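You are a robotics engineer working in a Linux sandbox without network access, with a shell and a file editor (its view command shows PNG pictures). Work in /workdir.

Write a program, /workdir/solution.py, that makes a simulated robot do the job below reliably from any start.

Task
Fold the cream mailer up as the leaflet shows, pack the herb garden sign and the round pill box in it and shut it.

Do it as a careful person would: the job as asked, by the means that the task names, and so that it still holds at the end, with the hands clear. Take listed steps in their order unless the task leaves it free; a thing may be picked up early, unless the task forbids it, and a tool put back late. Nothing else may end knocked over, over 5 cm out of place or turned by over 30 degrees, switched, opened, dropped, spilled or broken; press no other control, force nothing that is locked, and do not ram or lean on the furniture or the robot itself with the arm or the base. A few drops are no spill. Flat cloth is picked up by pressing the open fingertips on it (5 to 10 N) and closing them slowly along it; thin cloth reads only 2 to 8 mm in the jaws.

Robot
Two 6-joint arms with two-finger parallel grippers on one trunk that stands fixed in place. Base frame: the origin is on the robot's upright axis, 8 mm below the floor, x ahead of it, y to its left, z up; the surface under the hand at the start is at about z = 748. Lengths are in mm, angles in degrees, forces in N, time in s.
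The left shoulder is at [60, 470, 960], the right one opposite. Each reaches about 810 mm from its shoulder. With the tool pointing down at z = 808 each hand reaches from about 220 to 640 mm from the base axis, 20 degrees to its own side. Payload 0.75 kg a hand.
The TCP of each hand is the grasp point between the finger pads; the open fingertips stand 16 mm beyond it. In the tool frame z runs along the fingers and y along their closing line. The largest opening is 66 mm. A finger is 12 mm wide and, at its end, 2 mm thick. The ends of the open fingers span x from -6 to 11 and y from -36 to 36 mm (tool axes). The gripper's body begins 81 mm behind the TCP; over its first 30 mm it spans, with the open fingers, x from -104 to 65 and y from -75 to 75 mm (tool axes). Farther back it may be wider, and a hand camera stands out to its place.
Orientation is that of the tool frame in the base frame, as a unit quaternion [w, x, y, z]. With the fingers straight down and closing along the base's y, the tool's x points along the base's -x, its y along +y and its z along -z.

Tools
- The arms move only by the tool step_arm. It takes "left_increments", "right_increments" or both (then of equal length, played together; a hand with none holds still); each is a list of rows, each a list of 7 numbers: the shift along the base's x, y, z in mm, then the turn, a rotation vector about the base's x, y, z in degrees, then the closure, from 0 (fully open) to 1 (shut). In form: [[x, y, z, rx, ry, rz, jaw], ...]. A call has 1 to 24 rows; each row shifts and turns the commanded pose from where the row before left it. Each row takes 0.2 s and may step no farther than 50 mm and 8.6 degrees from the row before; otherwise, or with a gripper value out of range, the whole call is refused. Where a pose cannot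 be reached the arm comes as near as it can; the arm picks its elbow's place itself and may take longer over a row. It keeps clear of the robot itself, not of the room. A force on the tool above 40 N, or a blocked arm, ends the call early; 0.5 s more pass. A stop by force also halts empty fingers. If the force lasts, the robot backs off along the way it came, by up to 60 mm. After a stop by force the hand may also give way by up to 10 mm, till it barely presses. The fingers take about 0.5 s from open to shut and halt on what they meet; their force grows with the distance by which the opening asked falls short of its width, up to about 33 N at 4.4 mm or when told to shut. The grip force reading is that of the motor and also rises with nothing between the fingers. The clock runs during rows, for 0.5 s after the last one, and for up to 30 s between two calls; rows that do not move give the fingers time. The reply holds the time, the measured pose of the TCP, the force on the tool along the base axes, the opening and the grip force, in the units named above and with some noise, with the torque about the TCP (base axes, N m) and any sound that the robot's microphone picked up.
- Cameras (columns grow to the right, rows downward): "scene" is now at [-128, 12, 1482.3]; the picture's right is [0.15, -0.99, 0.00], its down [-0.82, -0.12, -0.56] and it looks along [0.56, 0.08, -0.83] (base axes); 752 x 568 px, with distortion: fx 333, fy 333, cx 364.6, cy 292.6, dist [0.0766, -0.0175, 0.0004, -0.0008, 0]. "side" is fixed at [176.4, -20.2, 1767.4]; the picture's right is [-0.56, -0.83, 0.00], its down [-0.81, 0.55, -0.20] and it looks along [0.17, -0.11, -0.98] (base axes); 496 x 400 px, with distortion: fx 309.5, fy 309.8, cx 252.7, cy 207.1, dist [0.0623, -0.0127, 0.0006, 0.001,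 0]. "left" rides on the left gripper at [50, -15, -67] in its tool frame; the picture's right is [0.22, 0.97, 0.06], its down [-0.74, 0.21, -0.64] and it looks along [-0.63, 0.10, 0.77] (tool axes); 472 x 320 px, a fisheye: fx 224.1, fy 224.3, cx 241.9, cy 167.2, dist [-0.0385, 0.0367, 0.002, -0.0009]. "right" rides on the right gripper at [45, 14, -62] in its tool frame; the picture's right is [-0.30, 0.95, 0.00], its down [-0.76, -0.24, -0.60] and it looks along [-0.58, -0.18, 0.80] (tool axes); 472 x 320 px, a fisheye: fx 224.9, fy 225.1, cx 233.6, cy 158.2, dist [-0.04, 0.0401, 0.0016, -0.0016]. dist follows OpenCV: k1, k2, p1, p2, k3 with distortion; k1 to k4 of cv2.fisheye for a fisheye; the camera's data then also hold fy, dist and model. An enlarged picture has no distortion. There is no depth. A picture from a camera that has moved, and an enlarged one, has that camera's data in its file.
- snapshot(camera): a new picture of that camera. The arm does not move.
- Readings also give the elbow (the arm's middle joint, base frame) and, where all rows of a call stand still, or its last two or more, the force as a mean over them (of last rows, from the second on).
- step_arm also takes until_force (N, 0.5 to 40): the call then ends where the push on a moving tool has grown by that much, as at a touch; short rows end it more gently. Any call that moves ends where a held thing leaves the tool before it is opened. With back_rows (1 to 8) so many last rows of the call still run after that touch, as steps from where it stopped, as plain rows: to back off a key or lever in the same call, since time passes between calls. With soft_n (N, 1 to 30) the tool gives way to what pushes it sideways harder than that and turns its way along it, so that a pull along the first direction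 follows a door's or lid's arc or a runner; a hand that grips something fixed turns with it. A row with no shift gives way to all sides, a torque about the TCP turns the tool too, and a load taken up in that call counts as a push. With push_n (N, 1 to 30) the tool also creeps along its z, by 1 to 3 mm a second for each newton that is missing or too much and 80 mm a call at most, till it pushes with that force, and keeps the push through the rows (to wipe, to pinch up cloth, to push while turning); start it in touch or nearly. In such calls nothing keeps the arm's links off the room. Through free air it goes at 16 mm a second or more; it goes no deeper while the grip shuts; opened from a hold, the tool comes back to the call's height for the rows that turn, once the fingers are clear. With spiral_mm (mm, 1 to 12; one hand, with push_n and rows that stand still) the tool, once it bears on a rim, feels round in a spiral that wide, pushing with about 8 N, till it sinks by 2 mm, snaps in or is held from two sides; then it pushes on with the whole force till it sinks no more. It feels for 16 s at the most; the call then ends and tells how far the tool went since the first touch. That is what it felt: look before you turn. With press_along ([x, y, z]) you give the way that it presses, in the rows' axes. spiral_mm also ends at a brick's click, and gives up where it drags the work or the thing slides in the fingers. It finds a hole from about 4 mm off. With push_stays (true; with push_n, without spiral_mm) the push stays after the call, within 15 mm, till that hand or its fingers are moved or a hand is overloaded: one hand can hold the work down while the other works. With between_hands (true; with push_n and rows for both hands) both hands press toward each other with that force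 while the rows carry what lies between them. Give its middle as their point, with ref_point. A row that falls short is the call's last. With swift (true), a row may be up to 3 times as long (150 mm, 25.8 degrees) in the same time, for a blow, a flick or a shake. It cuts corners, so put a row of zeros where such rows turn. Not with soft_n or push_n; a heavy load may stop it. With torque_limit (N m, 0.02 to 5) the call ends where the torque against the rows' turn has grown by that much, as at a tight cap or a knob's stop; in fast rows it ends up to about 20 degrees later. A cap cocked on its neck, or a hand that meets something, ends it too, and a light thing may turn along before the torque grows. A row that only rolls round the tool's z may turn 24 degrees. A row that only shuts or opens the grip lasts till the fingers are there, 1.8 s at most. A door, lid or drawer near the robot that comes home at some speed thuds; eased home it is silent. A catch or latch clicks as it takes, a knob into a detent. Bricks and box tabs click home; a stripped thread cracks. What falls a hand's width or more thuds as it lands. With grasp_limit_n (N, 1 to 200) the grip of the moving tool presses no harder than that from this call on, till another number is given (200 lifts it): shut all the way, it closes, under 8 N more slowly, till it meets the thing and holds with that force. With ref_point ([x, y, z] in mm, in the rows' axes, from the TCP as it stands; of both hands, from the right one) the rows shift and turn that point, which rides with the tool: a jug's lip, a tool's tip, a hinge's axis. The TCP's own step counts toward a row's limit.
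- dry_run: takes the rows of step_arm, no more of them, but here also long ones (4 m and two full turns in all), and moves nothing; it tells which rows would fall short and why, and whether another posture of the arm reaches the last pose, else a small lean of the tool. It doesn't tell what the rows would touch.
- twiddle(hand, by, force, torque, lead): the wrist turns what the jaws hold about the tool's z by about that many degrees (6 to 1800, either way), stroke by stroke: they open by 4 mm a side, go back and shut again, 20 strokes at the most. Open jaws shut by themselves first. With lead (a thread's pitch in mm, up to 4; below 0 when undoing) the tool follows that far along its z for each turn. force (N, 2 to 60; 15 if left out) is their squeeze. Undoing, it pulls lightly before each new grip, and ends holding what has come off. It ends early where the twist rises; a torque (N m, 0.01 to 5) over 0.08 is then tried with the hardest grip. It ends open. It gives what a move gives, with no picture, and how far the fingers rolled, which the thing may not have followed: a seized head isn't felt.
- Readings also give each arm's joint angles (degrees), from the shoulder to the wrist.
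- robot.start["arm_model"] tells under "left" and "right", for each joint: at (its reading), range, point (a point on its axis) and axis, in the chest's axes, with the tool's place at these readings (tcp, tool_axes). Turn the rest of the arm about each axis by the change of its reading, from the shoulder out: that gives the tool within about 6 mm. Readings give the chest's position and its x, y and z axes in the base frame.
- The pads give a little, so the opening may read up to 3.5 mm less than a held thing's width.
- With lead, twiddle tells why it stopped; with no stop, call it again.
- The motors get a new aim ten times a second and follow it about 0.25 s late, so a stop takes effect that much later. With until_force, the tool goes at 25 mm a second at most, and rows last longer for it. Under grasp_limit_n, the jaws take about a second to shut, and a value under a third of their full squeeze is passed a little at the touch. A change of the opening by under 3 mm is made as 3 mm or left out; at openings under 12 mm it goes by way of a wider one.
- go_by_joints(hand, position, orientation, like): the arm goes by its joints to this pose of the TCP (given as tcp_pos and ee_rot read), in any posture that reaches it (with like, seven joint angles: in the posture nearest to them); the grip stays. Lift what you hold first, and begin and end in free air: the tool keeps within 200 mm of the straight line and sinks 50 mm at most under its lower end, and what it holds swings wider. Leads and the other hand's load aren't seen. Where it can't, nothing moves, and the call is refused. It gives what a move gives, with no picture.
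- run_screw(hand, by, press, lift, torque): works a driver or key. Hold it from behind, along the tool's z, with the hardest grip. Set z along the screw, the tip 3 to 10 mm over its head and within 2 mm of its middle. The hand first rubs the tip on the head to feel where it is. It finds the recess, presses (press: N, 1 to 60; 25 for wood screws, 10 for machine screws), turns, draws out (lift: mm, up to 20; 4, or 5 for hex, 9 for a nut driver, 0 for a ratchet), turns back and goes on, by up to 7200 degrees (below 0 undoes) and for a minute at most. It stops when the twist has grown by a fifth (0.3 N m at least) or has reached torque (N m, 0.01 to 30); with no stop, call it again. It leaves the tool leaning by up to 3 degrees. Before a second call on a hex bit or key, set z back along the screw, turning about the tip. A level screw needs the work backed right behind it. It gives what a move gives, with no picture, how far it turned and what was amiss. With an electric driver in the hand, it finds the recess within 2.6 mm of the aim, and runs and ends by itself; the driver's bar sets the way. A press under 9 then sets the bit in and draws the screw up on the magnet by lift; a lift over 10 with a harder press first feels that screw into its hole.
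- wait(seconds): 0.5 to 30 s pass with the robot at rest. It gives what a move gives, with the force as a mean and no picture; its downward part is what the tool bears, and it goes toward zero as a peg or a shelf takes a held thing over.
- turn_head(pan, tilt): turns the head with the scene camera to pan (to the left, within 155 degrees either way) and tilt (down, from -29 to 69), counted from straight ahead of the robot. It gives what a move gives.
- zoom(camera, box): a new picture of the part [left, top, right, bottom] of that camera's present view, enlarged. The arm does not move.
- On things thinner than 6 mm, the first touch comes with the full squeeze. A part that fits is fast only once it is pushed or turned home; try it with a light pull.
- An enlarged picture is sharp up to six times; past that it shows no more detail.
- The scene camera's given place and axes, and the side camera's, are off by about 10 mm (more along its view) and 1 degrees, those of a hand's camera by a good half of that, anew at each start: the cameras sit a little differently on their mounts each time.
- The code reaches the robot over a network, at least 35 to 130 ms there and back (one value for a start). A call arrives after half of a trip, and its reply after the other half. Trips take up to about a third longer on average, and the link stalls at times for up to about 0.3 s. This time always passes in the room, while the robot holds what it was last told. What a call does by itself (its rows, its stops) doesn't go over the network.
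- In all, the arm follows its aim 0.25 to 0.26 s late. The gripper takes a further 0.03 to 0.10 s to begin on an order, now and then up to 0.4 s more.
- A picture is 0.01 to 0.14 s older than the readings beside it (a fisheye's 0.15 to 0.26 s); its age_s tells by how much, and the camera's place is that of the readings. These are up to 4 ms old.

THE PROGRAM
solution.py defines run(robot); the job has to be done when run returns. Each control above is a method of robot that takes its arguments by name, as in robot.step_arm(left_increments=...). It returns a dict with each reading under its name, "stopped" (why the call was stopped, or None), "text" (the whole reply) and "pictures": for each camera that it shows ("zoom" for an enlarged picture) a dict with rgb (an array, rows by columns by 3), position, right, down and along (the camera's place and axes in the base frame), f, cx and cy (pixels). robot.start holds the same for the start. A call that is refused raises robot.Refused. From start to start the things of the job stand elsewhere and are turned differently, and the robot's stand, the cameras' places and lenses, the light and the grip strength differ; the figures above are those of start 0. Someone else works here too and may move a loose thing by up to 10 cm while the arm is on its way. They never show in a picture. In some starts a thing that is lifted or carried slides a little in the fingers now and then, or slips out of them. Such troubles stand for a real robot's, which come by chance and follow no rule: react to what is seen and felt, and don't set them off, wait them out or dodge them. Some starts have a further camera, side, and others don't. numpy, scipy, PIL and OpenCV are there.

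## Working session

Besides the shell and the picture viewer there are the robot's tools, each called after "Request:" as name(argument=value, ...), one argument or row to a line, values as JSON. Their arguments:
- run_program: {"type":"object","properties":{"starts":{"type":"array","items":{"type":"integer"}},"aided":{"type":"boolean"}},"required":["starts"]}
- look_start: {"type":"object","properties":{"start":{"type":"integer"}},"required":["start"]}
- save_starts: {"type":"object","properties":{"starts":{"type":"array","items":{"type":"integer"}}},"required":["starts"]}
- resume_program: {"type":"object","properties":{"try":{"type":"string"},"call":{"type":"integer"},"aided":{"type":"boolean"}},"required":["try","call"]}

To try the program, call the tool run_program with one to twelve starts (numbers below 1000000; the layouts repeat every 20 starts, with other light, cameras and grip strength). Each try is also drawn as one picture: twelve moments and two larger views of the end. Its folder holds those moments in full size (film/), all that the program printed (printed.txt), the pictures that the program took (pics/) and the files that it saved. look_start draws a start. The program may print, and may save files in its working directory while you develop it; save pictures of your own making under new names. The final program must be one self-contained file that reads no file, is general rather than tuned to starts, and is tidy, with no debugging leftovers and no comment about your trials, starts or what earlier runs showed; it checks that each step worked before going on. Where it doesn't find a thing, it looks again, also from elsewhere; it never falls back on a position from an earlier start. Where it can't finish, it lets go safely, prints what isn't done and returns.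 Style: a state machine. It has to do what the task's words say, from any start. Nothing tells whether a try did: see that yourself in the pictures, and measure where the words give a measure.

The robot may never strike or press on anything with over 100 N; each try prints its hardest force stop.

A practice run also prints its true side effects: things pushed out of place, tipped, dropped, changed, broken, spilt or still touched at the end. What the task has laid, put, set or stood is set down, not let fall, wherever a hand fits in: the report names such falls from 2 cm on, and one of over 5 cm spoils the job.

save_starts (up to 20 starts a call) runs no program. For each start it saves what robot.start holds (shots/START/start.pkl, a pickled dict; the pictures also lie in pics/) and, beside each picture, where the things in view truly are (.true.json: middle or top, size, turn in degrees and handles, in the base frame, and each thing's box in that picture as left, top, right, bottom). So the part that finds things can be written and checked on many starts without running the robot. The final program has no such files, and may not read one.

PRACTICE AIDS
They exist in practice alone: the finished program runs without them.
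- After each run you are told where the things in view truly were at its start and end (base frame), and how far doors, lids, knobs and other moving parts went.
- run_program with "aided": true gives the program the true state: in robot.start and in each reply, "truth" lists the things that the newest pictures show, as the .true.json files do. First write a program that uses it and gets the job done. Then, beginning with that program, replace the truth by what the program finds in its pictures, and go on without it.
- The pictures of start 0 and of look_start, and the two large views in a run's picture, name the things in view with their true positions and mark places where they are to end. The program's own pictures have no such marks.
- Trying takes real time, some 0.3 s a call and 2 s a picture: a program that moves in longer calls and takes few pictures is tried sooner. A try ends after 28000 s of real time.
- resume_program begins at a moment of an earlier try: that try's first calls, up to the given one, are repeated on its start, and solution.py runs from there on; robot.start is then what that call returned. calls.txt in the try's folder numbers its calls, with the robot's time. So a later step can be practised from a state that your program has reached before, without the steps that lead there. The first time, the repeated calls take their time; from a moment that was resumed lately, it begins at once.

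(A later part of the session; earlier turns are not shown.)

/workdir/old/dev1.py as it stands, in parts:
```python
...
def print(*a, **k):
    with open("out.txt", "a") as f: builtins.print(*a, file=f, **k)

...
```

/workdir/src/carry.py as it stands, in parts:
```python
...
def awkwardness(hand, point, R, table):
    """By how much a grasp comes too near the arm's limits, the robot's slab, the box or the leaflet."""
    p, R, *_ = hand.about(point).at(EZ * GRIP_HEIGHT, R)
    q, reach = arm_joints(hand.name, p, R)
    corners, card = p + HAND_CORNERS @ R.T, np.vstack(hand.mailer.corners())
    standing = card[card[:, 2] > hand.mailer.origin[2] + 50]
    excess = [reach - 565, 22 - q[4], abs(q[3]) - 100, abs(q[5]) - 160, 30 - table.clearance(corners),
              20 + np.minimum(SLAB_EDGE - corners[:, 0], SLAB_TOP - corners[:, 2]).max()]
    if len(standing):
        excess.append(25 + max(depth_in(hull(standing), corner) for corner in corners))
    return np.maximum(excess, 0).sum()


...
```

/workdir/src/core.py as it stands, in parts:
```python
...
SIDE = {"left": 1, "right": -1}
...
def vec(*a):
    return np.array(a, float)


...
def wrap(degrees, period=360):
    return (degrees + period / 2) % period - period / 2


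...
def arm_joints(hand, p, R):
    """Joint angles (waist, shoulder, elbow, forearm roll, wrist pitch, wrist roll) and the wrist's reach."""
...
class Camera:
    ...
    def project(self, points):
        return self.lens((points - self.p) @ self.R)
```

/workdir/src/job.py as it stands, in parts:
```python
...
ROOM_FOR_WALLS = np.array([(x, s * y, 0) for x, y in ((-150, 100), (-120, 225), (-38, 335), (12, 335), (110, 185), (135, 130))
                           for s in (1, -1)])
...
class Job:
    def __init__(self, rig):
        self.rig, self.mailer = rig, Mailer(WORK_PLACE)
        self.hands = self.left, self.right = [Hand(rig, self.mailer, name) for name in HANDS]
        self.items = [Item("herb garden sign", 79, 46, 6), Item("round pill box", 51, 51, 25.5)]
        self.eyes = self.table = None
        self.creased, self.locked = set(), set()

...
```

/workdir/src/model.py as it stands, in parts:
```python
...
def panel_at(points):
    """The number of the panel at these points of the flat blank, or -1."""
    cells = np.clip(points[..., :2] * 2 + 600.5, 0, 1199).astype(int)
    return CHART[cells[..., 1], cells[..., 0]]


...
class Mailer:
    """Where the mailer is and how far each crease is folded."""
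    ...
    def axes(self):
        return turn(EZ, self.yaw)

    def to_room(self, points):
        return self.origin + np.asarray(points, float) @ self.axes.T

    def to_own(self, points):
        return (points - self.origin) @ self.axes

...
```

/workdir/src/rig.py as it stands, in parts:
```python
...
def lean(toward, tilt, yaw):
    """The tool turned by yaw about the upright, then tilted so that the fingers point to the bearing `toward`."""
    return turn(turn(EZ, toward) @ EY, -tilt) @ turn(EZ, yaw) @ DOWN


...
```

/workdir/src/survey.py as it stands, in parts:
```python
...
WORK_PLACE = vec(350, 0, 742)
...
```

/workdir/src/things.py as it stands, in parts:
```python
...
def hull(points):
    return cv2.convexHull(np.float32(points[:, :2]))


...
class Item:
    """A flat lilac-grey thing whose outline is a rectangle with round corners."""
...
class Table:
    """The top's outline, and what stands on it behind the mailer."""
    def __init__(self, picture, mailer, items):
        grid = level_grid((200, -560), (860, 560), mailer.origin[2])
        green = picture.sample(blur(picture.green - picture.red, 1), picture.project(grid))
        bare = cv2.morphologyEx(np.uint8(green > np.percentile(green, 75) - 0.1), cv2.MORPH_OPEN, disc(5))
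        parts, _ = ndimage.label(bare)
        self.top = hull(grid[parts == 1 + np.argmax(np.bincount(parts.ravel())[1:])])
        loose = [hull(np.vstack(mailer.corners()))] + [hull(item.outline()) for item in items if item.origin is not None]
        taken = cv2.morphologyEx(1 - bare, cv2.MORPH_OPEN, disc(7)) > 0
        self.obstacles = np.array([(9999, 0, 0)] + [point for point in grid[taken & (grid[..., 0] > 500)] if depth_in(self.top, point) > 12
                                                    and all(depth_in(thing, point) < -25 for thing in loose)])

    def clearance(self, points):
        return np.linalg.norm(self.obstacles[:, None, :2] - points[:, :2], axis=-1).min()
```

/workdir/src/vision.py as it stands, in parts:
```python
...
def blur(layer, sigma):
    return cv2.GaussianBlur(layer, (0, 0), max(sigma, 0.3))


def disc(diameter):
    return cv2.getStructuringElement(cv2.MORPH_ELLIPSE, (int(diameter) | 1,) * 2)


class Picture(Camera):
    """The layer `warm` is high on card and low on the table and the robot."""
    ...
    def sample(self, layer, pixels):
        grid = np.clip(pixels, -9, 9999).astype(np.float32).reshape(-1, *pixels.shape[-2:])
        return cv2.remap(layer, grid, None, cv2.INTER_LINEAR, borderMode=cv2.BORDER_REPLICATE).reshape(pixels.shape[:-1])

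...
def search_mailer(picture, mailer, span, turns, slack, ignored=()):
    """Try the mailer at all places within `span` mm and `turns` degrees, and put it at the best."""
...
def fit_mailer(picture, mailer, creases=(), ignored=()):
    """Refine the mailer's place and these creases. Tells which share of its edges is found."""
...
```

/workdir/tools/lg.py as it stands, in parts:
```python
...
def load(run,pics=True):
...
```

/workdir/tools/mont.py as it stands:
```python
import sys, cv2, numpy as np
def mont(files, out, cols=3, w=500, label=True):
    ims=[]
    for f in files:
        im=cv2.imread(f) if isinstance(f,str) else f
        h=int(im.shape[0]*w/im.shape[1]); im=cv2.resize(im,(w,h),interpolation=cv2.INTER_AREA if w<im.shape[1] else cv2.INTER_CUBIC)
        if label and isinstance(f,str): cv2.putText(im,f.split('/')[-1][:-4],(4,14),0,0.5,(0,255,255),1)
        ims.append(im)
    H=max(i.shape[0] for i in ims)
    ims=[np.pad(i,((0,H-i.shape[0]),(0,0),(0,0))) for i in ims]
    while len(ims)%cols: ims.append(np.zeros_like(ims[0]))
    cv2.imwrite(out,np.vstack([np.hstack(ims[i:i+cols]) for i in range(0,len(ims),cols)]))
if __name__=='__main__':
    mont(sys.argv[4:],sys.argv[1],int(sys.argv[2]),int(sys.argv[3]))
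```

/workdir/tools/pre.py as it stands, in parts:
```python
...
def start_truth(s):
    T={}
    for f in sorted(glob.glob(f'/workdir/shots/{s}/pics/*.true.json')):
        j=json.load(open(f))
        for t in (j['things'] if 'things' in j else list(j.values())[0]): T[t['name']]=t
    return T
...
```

```bash
cd /workdir && cat tools/pv.py tools/mk.py tools/sum.sh tools/pre.py tools/show.py tools/tr.py tools/lg.py; cat src/geom.py
```

```text
# offline preview (no physics, perfect sight): pv.py [-v] STOP start...
exec(open('/workdir/tools/pre.py').read())
np.set_printoptions(precision=0)
V='-v' in sys.argv; args=[a for a in sys.argv[1:] if a!='-v']
def say(*a): print(*a)
SKIP=[]
class Fake(Rig):
    def __init__(s,st): s.arms={h:Arm(h,st) for h in HANDS}; s.heard=[]; s.t=0
    def peek(s,*a): pass
    def note(s,*a):
        if a[0]=='aside': print('  ',*a)
    def move(s,paths,speed=30,free=False,**o):
        P={h:s.rows(s.arms[h],p,speed) for h,p in paths.items()}; N=max(map(len,P.values())); worst={}; m=job.mailer; s.t+=N*.2+.6*np.ceil(N/24)
        for i in range(N-1,-1,-1):
            S={}
            for h in HANDS:
                p,R,j=P[h][min(i,len(P[h])-1)][:3] if h in P else (*s.arms[h].aim,s.arms[h].jaw); S[h]=(p,R,max(66*(1-j),HELD.get(h,0)))
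                if h not in P: continue
                for n,(d,part) in clearance(h,*S[h],m.origin,m.axes,m.angles,hanging_on(SKIP)).items():
                    if d<(10 if n=='slab' else 3) and d<worst.get(h[0]+':'+ab(n),(99,))[0]: worst[h[0]+':'+ab(n)]=(d,part,i)
                for t in joint_trouble(h,p,R): worst.setdefault(h[0]+':'+t.split()[0],(t,i))
            if i%2==0 or i==N-1:
                d,part=hands_gap(S['left'],S['right']) if np.linalg.norm(S['left'][0]-S['right'][0])<320 else (99,'')
                if d<12 and d<worst.get('hands',(99,))[0]: worst['hands']=(d,part,i)
        f=[f for f in traceback.extract_stack() if f.name not in('move','go','home','press','w')][-1]
        if worst: print("   ??",f.name,f.lineno,'|',N," ".join("%s%s"%(k,str(v).replace("'","").replace(", ",",")) for k,v in worst.items()))
        for h,rows in P.items():
            a=s.arms[h]; p,R,a.jaw,a.push=rows[-1]; a.aim=(p,R); a.read=a.to_read(p,R)
            if o.get('grasp_limit_n')==16: HELD[h]=48
            if o.get('grasp_limit_n')==200: HELD[h]=0
            a.width=max(66*(1-a.jaw),HELD.get(h,0))
def effect(name,skip,sets):
    f=globals()[name]
    def w(*a,**k):
        F=lambda n:n.format(h=a[0].name,w=a[1] if len(a)>1 else '')
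        SKIP[:]=map(F,skip); r=f(*a,**k); job.mailer.angles.update({F(n):v for n,v in sets.items()}); SKIP[:]=[]; g.heard.append('click'); return r
    globals()[name]=w
EARS=[f'{h} {w} ear' for h in HANDS for w in('front','back')]
for e in (('start_back_wall',['back'],{'back':6}),('raise_back_wall',['back'],{'back':38}),('set_back_wall',['back'],{'back':71}),('start_front_wall',['front'],{'front':12}),('raise_front_wall',['front'],{'front':70}),
  ('fold_ear',['{h} {w} ear'],{'{h} {w} ear':86}),('start_side',['{h} outer'],{'{h} inner':18}),('raise_side',['{h} outer'],{'{h} outer':44}),('crease_top',['{h} outer'],{'{h} top':53}),
  ('right_walls',EARS,{'front':90,'back':90}),('roll_side',['{h} outer']+EARS,{'{h} outer':90,'{h} top':82,'{h} inner':98}),('hold_front',['front'],{}),('leave_front',['front'],{}),('fold_tuck',['front','tuck'],{'tuck':61}),
  ('fold_wing',['front','{h} wing'],{'{h} wing':90}),('shut_lid',['lid'],{})): effect(*e)
def find_from_hand(eyes,hand,item,middle,span,enough=0):
    if span==24: item.origin=middle; item.yaw=job.mailer.yaw
    return True
for s in args[1:]:
    st=pickle.load(open(f'/workdir/shots/{s}/start.pkl','rb')); T=start_truth(s); g=Fake(st); job=Job(g); m=job.mailer; HELD={}
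    pic=Picture(st['pictures']['scene']); search_mailer(pic,m,240,180,12); search_mailer(pic,m,16,6,4); fit_mailer(pic,m); own=m.to_own(pic.p),m.axes.T@pic.R
    t=T['cream mailer']; m.origin=vec(*t['centre'][:2],t['foot_top_z'][0]); m.yaw=t['yaw']+90; pic.p,pic.R=m.to_room(own[0]),m.axes@own[1]
    for it in job.items: t=T[it.name]; it.origin=vec(*t['centre'][:2],m.origin[2]); it.yaw=t['yaw']; it.size=t['size'][0]/it.length
    job.table=Table(pic,m,job.items); job.look=lambda *c:[m.angles[n] for n in c]
    job.find_items=lambda:(job.both_to((290,-400,240),(90,10,90)),job.hands_home())
    state=job.align; print('START',s)
    while state and state.__name__!=args[0]:
        if V: print('#',state.__name__,'%.0f'%g.t)
        n=state.__name__; state=state()
        if n in('align','centre'): print('  ',n,m.origin)
# mk.py first stop tries [run [call]]  -> solution.py running states first.. until `stop` (resuming from that run's mark)
import sys,pickle,base64,zlib,os
sys.path.insert(0,'/workdir/tools'); from lg import load
s=''.join(open('/workdir/src/'+f+'.py').read() for f in('core','model','vision','arm','rig','survey','things','fold','carry','job','geom','dev'))
s+='\nFIRST,LAST,TRIES=%r,%r,%s\n'%tuple(sys.argv[1:4])
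if len(sys.argv)>4:
    L=load(sys.argv[4],False)
    st=([r for r in L if r['n']==int(sys.argv[5])][-1] if len(sys.argv)>5 else [r for r in L if r['call']=='mark' and r['tag']==sys.argv[1]][0])['state']; print('resume call',st['n'])
    s+='\nimport base64,zlib\nSTATE=pickle.loads(zlib.decompress(base64.b64decode(%r)))\n'%base64.b64encode(zlib.compress(pickle.dumps(st)))
else: s+='\nSTATE=None\n'
if os.environ.get('X'): s+=open(os.environ['X']).read()
compile(s,'solution.py','exec'); open('/workdir/solution.py','w').write(s)
#!/bin/bash
# sum.sh [RUN]: one line per start
cd /workdir; n=${1:-$(ls runs | tail -1 | cut -c1-3)}
for d in runs/$(printf %03d $((10#$n)))_*; do echo "${d#runs/}: $(grep -E '^#|TROUBLE|GIVE|CRASH|Error|!!' $d/out.txt | grep -v "heard: click\|left the tool" | sed -E 's/^# [0-9]+ t=[0-9]+ //; s/TROUBLE the/!/; s/ +!! /!!/' | cut -c1-${2:-70} | tr '\n' '|') $(grep '^#' $d/out.txt | tail -1 | cut -d' ' -f3)"; done
import sys; sys.path[:0]=['/workdir/tools']
for _f in('core','model','vision','arm','rig','survey','things','fold','carry','job','geom','dev'): exec(open(f'/workdir/src/{_f}.py').read())
from lg import load; from mont import mont
import pickle
np.set_printoptions(precision=2,suppress=True,linewidth=200)
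import json,glob,time
def start_truth(s):
    T={}
    for f in sorted(glob.glob(f'/workdir/shots/{s}/pics/*.true.json')):
        j=json.load(open(f))
        for t in (j['things'] if 'things' in j else list(j.values())[0]): T[t['name']]=t
    return T
def draw(pic,m,text=''):
    im=np.ascontiguousarray(pic.rgb[:,:,::-1]); e=seen_edges(m.angles,m.to_own(pic.p))
    for (u,v),c in zip(pic.project(m.to_room(e.points)),e.is_cut):
        if abs(u)<9999 and abs(v)<9999: cv2.circle(im,(int(u*16),int(v*16)),20,(255,255,0) if c else (0,0,255),-1,cv2.LINE_AA,4)
    cv2.putText(im,text,(4,22),0,0.7,(0,255,255),2); return im
def armof(r,h): A=Arm.__new__(Arm); A.__dict__.update(r['state'][h]); return A
def mailerof(r): m=Mailer((0,0,0)); m.__dict__.update(r['state']['mailer']); return m
# show.py run cols width [n ...]  -> tmp/m.png
import sys,cv2,numpy as np,os
sys.path.insert(0,'/workdir/tools')
from lg import load; from mont import mont
if os.path.exists('/workdir/tmp/m.png'): os.remove('/workdir/tmp/m.png')
L=load(sys.argv[1]); sel=sys.argv[4:]
ims=[]
for r in L:
    if r.get('pictures') and (not sel or str(r['n']) in sel or r['tag'] in sel):
        for k,p in r['pictures'].items():
            im=np.ascontiguousarray(p['rgb'][:,:,::-1]); im=(255*(im/255.)**0.75).astype(np.uint8); cv2.putText(im,f"{r['n']} {r['tag']}",(4,22),0,0.8,(0,255,255),2); ims.append(im)
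print(len(ims)); mont(ims,'/workdir/tmp/m.png',int(sys.argv[2]),int(sys.argv[3]))
# tr.py RUN [from to]: tip positions in the mailer frame per call
exec(open('/workdir/tools/pre.py').read())
np.set_printoptions(precision=1)
a,b=(int(x) for x in sys.argv[2:4]) if len(sys.argv)>2 else (0,9999)
for r in load(sys.argv[1]):
    if r['call']!='step_arm' or not a<=r['n']<=b: continue
    m=r['state']['mailer']; M=turn(EZ,m['yaw'])
    for h in HANDS:
        if h+'_increments' not in r['args']: continue
        A=Arm.__new__(Arm); A.__dict__.update(r['state'][h]); p,R=A.pose
        print(r['n'],h[0],'tip',(p+R@vec(3.5,0,16)-m['origin'])@M,'miss',A.miss()[:3]@M,'push',A.push@M,'F',A.force@M,'w',A.width,'reach %.0f'%arm_joints(h,p,R)[1])
import pickle,glob,cv2
def load(run,pics=True):
    run=str(run)
    if '.' in run: a,b=run.split('.'); d=f'/workdir/runs/{int(a):03d}_start{b}'
    else: d=glob.glob(f'/workdir/runs/{int(run):03d}_*')[0] if run.isdigit() else f'/workdir/runs/{run}'
    out=[]
    with open(d+'/log.pkl','rb') as f:
        while True:
            try: out.append(pickle.load(f))
            except (EOFError,pickle.UnpicklingError): break
    for r in out:
        for p in (r.get('pictures') or {}).values():
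            if pics and p['rgb'].ndim<3: p['rgb']=cv2.imdecode(p['rgb'],1)
    return out

# dev only: collision model
def _box(x,y,z): return np.array([(a,b,c) for c in z for a in x for b in y],float)
def hand_parts(hand,width):
    P={}
    for s in (1,-1):
        w=width/2
        sec=lambda z,x0,x1,t:[(x,s*y,z) for x in (x0,x1) for y in (w,w+t)]
        n='+' if s>0 else '-'
        P['tip'+n]=np.array(sec(16,-1,9,2.5)+sec(-14,-12,17.5,14),float)
        P['fing'+n]=np.array(sec(-14,-12,17.5,14)+sec(-40,-22,25,23),float)
        P['root'+n]=np.array(sec(-40,-27,29,24)+sec(-78,-27,29,24),float)
    P['rail']=_box((-21,30),(-76,76),(-78,-107))
    P['body']=_box((-35,30),(-28,28),(-107,-200))
    P['arm']=_box((-75,-20),(-15,15),(-110,-140))
    P['d405']=_box((-120,-70),(-22,22),(-93,-140))
    c=vec(50,-15,-67) if hand=='left' else vec(45,14,-62)
    P['cube']=_box((-10,22),(-16,16),(6,-26))+c
    return P
def _fill(b,step=5):
    n=[max(2,int(np.linalg.norm(b[7]-b[7-k])/step)+1) for k in (4,2,1)]
    u,v,w=[a.ravel() for a in np.meshgrid(*[np.linspace(0,1,k) for k in n],indexing='ij')]
    keep=(u%1==0)|(v%1==0)|(w%1==0); u,v,w=u[keep,None],v[keep,None],w[keep,None]
    return sum(b[4*i+2*j+k]*(u if i else 1-u)*(v if j else 1-v)*(w if k else 1-w) for i in (0,1) for j in (0,1) for k in (0,1))
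_HP={}
def hand_points(hand,p,R,width):
    k=(hand,round(width))
    if k not in _HP:
        P={n:_fill(b) for n,b in hand_parts(hand,width).items()}
        _HP[k]=(np.vstack(list(P.values())),np.array([n for n,v in P.items() for _ in v]))
    pts,names=_HP[k]
    return pts@R.T+p,names
def _sdf(o):
    im=np.zeros((560,560),np.uint8); cv2.fillPoly(im,[np.int32(np.round((o+280)*8))],1,shift=3)
    return cv2.distanceTransform(1-im,cv2.DIST_L2,5)
_SDF={n:_sdf(v[3]) for n,v in PANELS.items()}
def clearance(hand,p,R,width,C,M,angles,skip=()):
    """{thing:(mm,hand part)}"""
    pts,names=hand_points(hand,p,R,width); q=(pts-C)@M; out={}
    def put(n,d): i=np.argmin(d); out[n]=(round(float(d[i])),str(names[i]))
    for n,(Rp,t) in folded(angles).items():
        if n in skip: continue
        if abs(Rp[2,2])>0.9995 and abs((Rp@vec(*PANELS[n][3].mean(0),MID)+t)[2])<4: continue
        l=(q-t)@Rp; ij=np.clip(np.round(l[:,:2]+280).astype(int),0,559)
        put(n,np.hypot(_SDF[n][ij[:,1],ij[:,0]],np.maximum(abs(l[:,2]-MID)-MID,0)))
    put('table',np.where(np.char.startswith(names,'tip'),99,q[:,2]-CARD))
    put('slab',np.where((pts[:,0]<165)&(pts[:,2]<833),-1,np.hypot(np.maximum(pts[:,0]-165,0),np.maximum(pts[:,2]-833,0))))
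    return out
def hands_gap(a,b):
    from scipy.spatial import cKDTree
    pa,na=hand_points('left',*a); pb,nb=hand_points('right',*b)
    d,j=cKDTree(pb[::3]).query(pa[::3]); i=np.argmin(d)
    return round(float(d[i])),str(na[::3][i])+'/'+str(nb[::3][j[i]])
def joint_trouble(hand,p,R):
    q,reach=arm_joints(hand,p,R); t=[]
    if reach>590: t.append('reach %d'%reach)
    if q[1]>66: t.append('shoulder %d'%q[1])
    if not 14<q[4]<121: t.append('pitch %d'%q[4])
    if abs(q[3])>168: t.append('forearm %d'%q[3])
    if abs(q[5])>168: t.append('roll %d'%q[5])
    return t
def true_angles(T):
    A={}
    for n,t in T.items():
        if 'now' in t: A[n.replace('lid wing','wing').replace('wall top','top').replace(' wall','').replace(' flap','')]=t['now']
    return A
```

```bash
cd /workdir && timeout 550 python3 tools/pv.py back_wall $(seq 10 19) 2>&1 | cut -c1-200 | tail -50
```

```text
START 10
   aside [ 475. -395.  733.] 62.67781881490916
   aside [520. 200. 733.] 8499.038325716447
   aside [520. 200. 733.] 8272.393228703517
   aside [520. 200. 733.] 8272.393228703517
   aside [520. 200. 733.] 8272.393228703517
   aside [520. 200. 733.] 8272.393228703517
   aside [520. 200. 733.] 8272.393228703517
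Traceback (most recent call last):
  File "/workdir/tools/pv.py", line 56, in <module>
    n=state.__name__; state=state()
                            ~~~~~^^
  File "<string>", line 177, in align
  File "<string>", line 149, in bring_to
Trouble: the mailer does not slide to its place
```

```bash
cd /workdir && python3 tools/mont.py tmp/m.png 4 470 $(for s in 0 1 2 3 4 5 8 9 10 12 13 15; do ls shots/$s/pics/*scene.png; done) && echo ok
```

```text
ok
```

View /workdir/tmp/m.png

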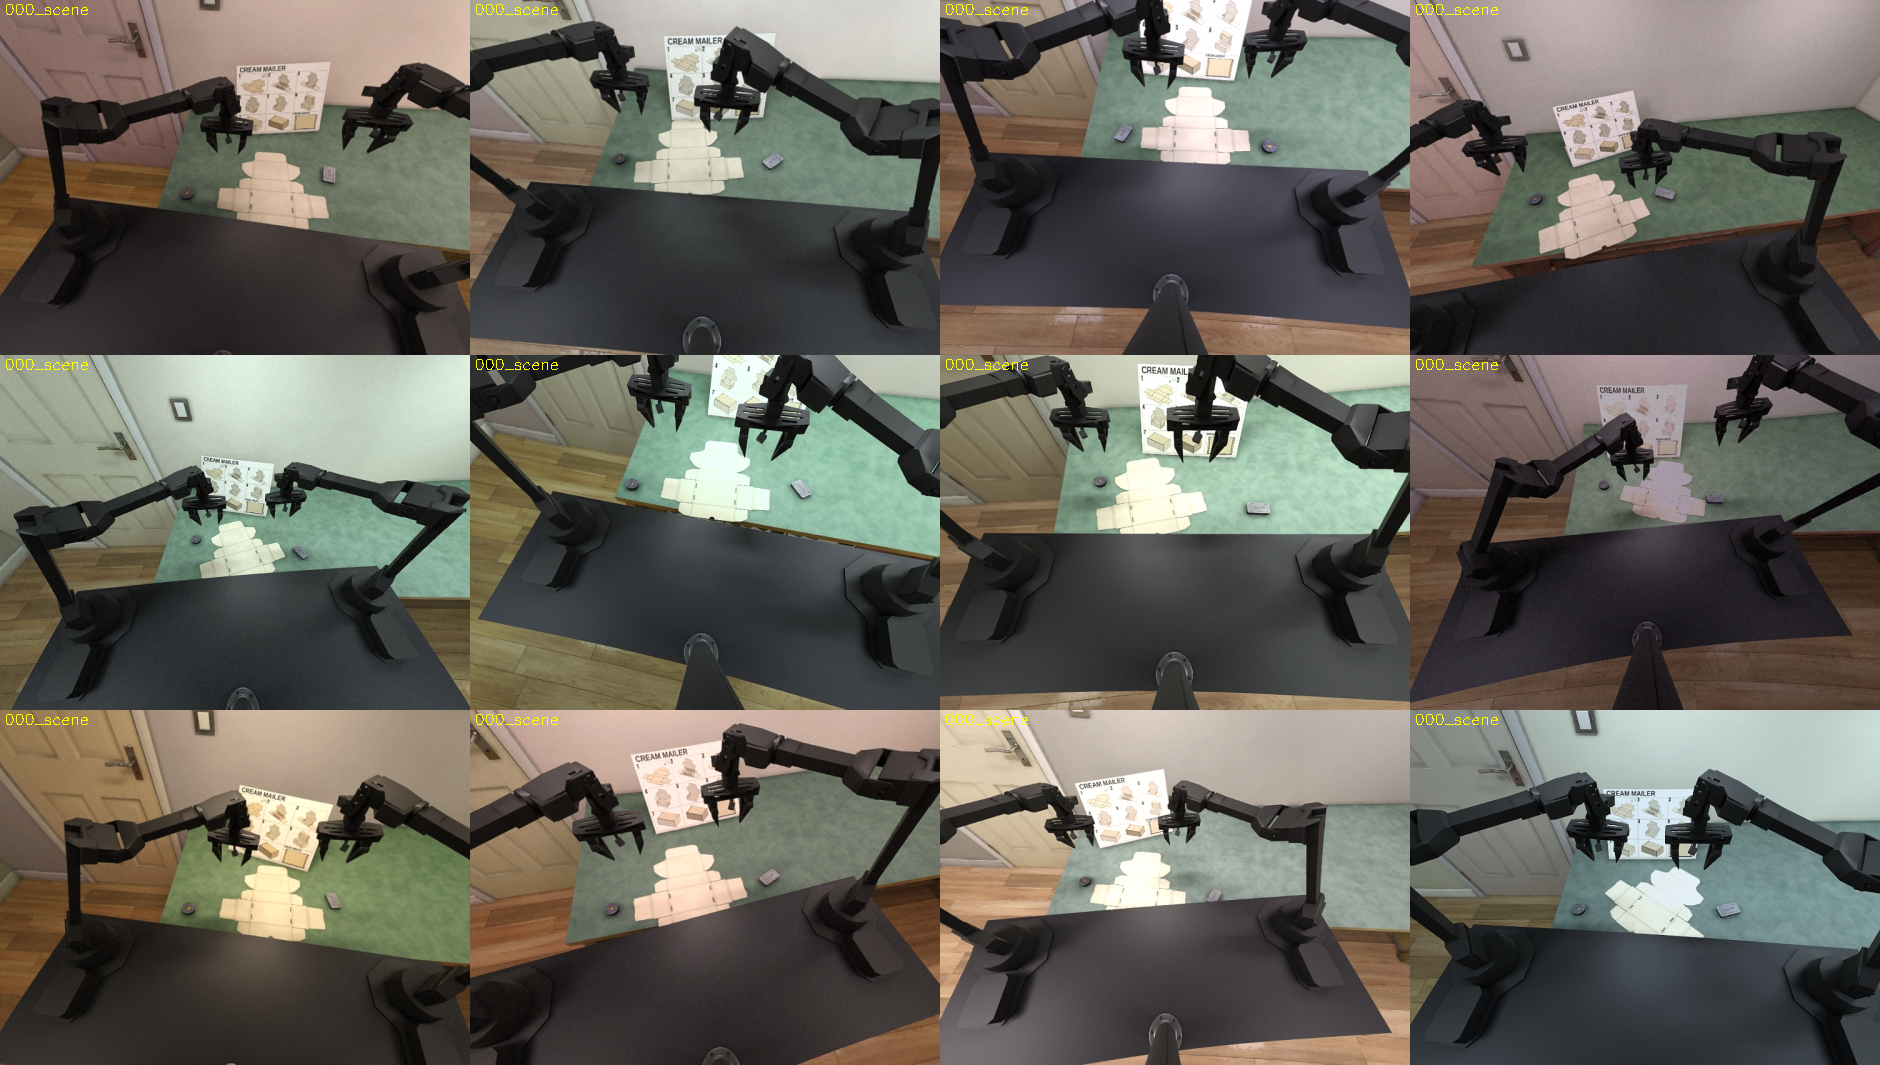

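```bash
cd /workdir && cat > tmp/t12.py <<'EOF'
exec(open('/workdir/tools/pre.py').read())
ims=[]
for s in range(20):
    st=pickle.load(open(f'/workdir/shots/{s}/start.pkl','rb')); T=start_truth(s); m=Mailer(WORK_PLACE)
    items=[Item("herb garden sign", 79, 46, 6), Item("round pill box", 51, 51, 25.5)]
    pic=Picture(st['pictures']['scene']); search_mailer(pic,m,240,180,12); search_mailer(pic,m,16,6,4); fit_mailer(pic,m); own=m.to_own(pic.p),m.axes.T@pic.R
    t=T['cream mailer']; m.origin=vec(*t['centre'][:2],t['foot_top_z'][0]); m.yaw=t['yaw']+90; pic.p,pic.R=m.to_room(own[0]),m.axes@own[1]
    for it in items: t=T[it.name]; it.origin=vec(*t['centre'][:2],m.origin[2]); it.yaw=t['yaw']; it.size=t['size'][0]/it.length
    tb=Table(pic,m,items)
    x,y=np.mgrid[860:150:-3,600:-600:-3]; G=np.dstack([x,y,np.full(x.shape,m.origin[2])])
    im=cv2.remap(np.ascontiguousarray(pic.rgb[:,:,::-1]),pic.project(G).astype(np.float32),None,1)
    P=lambda p:np.int32(np.c_[(600-p[:,1])/3,(860-p[:,0])/3])
    cv2.polylines(im,[P(tb.top[:,0])],True,(0,0,255)); 
    for u,v in P(tb.obstacles[1::3]): im[v,u]=(255,0,0)
    cv2.polylines(im,[P(hull(ROOM_FOR_WALLS+(390,-30,0))[:,0])],True,(0,255,255)); cv2.putText(im,str(s),(4,22),0,0.7,(0,255,255),2)
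    ims.append(im)
mont(ims,'tmp/m.png',5,380)
EOF
python3 tmp/t12.py
```

```text
(no output)
```

View /workdir/tmp/m.png

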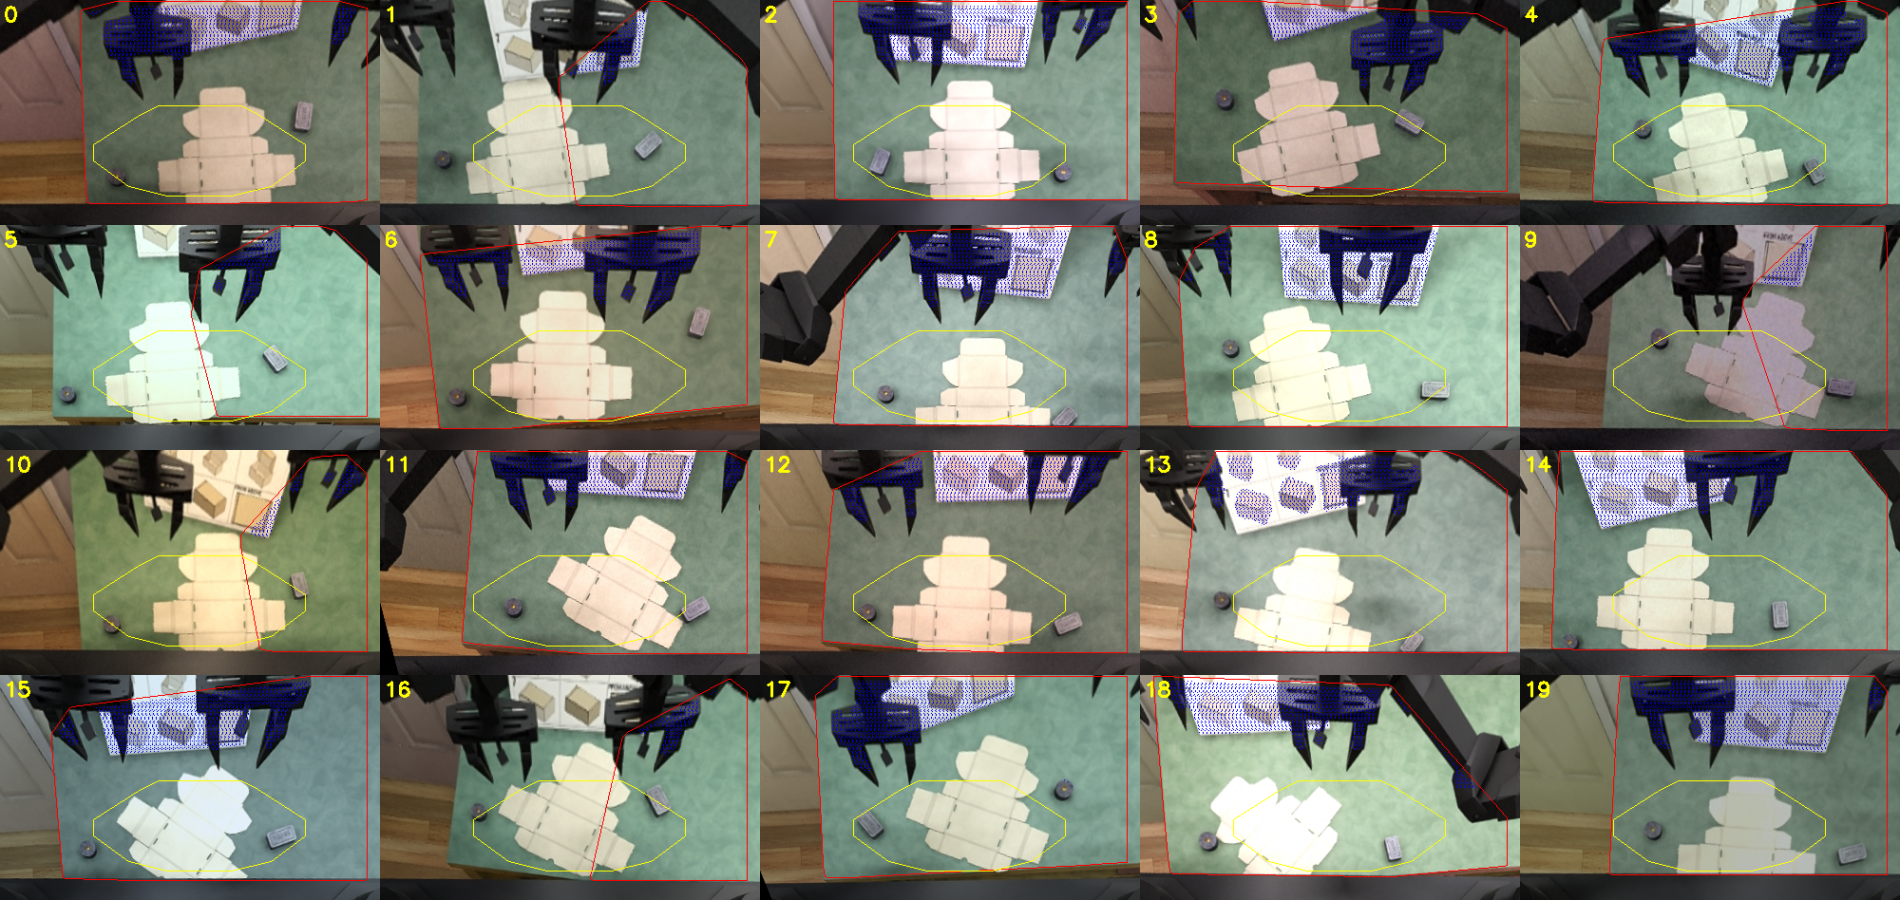

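```bash
cd /workdir && python3 - <<'EOF'
s=open('src/things.py').read()
old=s[s.index("        green = picture.sample(blur(picture.green - picture.red, 1)"):s.index("        loose = [hull")]
new='''        green, light = (picture.sample(blur(layer, 1), picture.project(grid)) for layer in (picture.green - picture.red, picture.red))
        bare = green > np.percentile(green, 75) - 0.1
        bare = cv2.morphologyEx(np.uint8(bare & (light < np.median(light[bare]) + 0.3)), cv2.MORPH_OPEN, disc(5))
        parts, _ = ndimage.label(bare | cv2.dilate(np.uint8(panel_at(mailer.to_own(grid)) >= 0), disc(7)))
        self.top = hull(grid[(bare > 0) & (parts == 1 + np.argmax(np.bincount(parts.ravel())[1:]))])
'''
open('src/things.py','w').write(s.replace(old,new))
EOF
python3 tmp/t12.py
```

```text
(no output)
```

View /workdir/tmp/m.png

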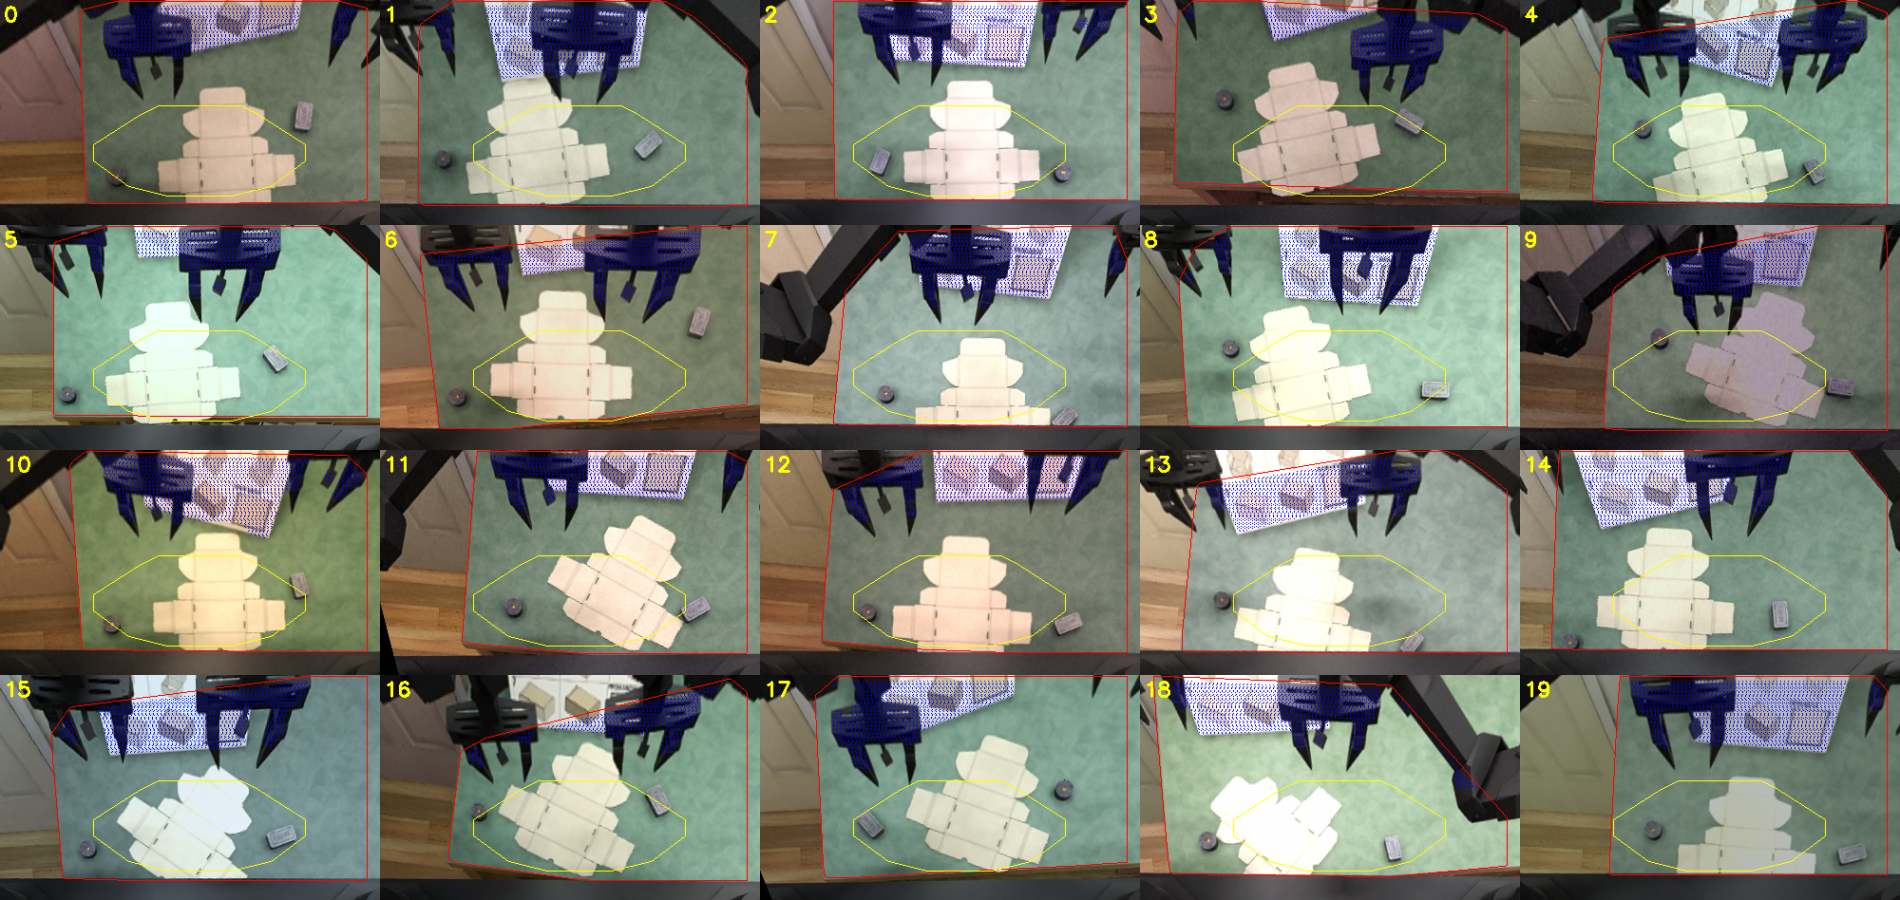

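```bash
cd /workdir && sed -i 's/    job.table=Table(pic,m,job.items); /    job.table=tb=Table(pic,m,job.items); o=tb.obstacles[1:]; tb.obstacles=np.vstack([tb.obstacles[:1],o[pic.sample(pic.red,pic.project(o))>np.percentile(pic.red,60)]]); /' tools/pv.py && (timeout 550 python3 tools/pv.py back_wall $(seq 0 9) > tmp/a.txt 2>&1 & timeout 550 python3 tools/pv.py back_wall $(seq 10 19) > tmp/b.txt 2>&1; wait); cat tmp/a.txt tmp/b.txt | sed -E 's/\.[0-9]{6,}//; s/ +/ /g' | cut -c1-150 | tr '\n' ' ' | sed 's/START/\n/g'
```

```text
 0  aside [490. 260. 748.] 195  align [355. -20. 748.] 
 1  aside [ 475. -380. 746.] 164  align [335. -20. 746.] 
 2  aside [475. 305. 737.] 157  aside [ 280. -365. 737.] 30  align [355. -20. 737.] 
 3  aside [ 475. -380. 742.] 140  align [355. -20. 742.] 
 4  aside [ 280. -395. 745.] 67  aside [490. 260. 745.] 60  align [331. -20. 745.] 
 5  aside [ 475. -380. 741.] 114  align [355. -20. 741.] 
 6  align [355. -20. 745.] 
 7  aside [ 295. -395. 737.] 64  aside [280. 305. 737.] 106  align [355. -20. 737.] 
 8  aside [ 280. -380. 738.] 75  align [323. -20. 738.] 
 9  aside [ 340. -440. 750.] 35  aside [520. 215. 750.] 68  align [355. -20. 750.] 
 10  aside [ 460. -380. 733.] 41  aside [280. 290. 733.] 160  align [339. -20. 733.] 
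 11  aside [ 325. -425. 749.] 49  aside [490. 260. 749.] 156  align [355. -20. 749.] 
 12  aside [ 280. -365. 734.] 28  aside [325. 350. 734.] 94  align [355. -20. 734.] 
 13  aside [ 280. -365. 732.] 132  align [355. -20. 732.] 
 14  aside [ 295. -410. 732.] 194  align [355. -20. 732.] 
 15  aside [ 280. -380. 736.] 121  align [331. -20. 736.] 
 16  aside [ 475. -380. 749.] 109  aside [460. 305. 749.] 46  align [355. -20. 749.] 
 17  aside [490. 290. 745.] 109  aside [ 475. -365. 745.] 25  align [355. -20. 745.] 
 18  aside [ 310. -425. 733.] 216  aside [325. 410. 733.] 28  align [355. -20. 733.] 
 19  aside [505. 245. 731.] 157  align [347. -20. 731.] 
```

```bash
cd /workdir && python3 - <<'EOF'
s=open('src/carry.py').read()
s=s.replace("abs(q[5]) - 160, 30 - table.clearance(corners),\n              20 +","abs(wrap(SIDE[hand.name] * q[5] - 60) + 60) - 160,\n              30 - table.clearance(corners), 20 +")
open('src/carry.py','w').write(s)
exec(open('/workdir/tools/pre.py').read())
print(arm_joints('right',vec(380,-280,800),lean(90,20,90)))
EOF
python3 tools/mk.py survey front_wall 3
```

```text
(array([ 20.82,  19.41, 122.24,  33.24,  35.68, -96.  ]), np.float64(343.470981649941))
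```

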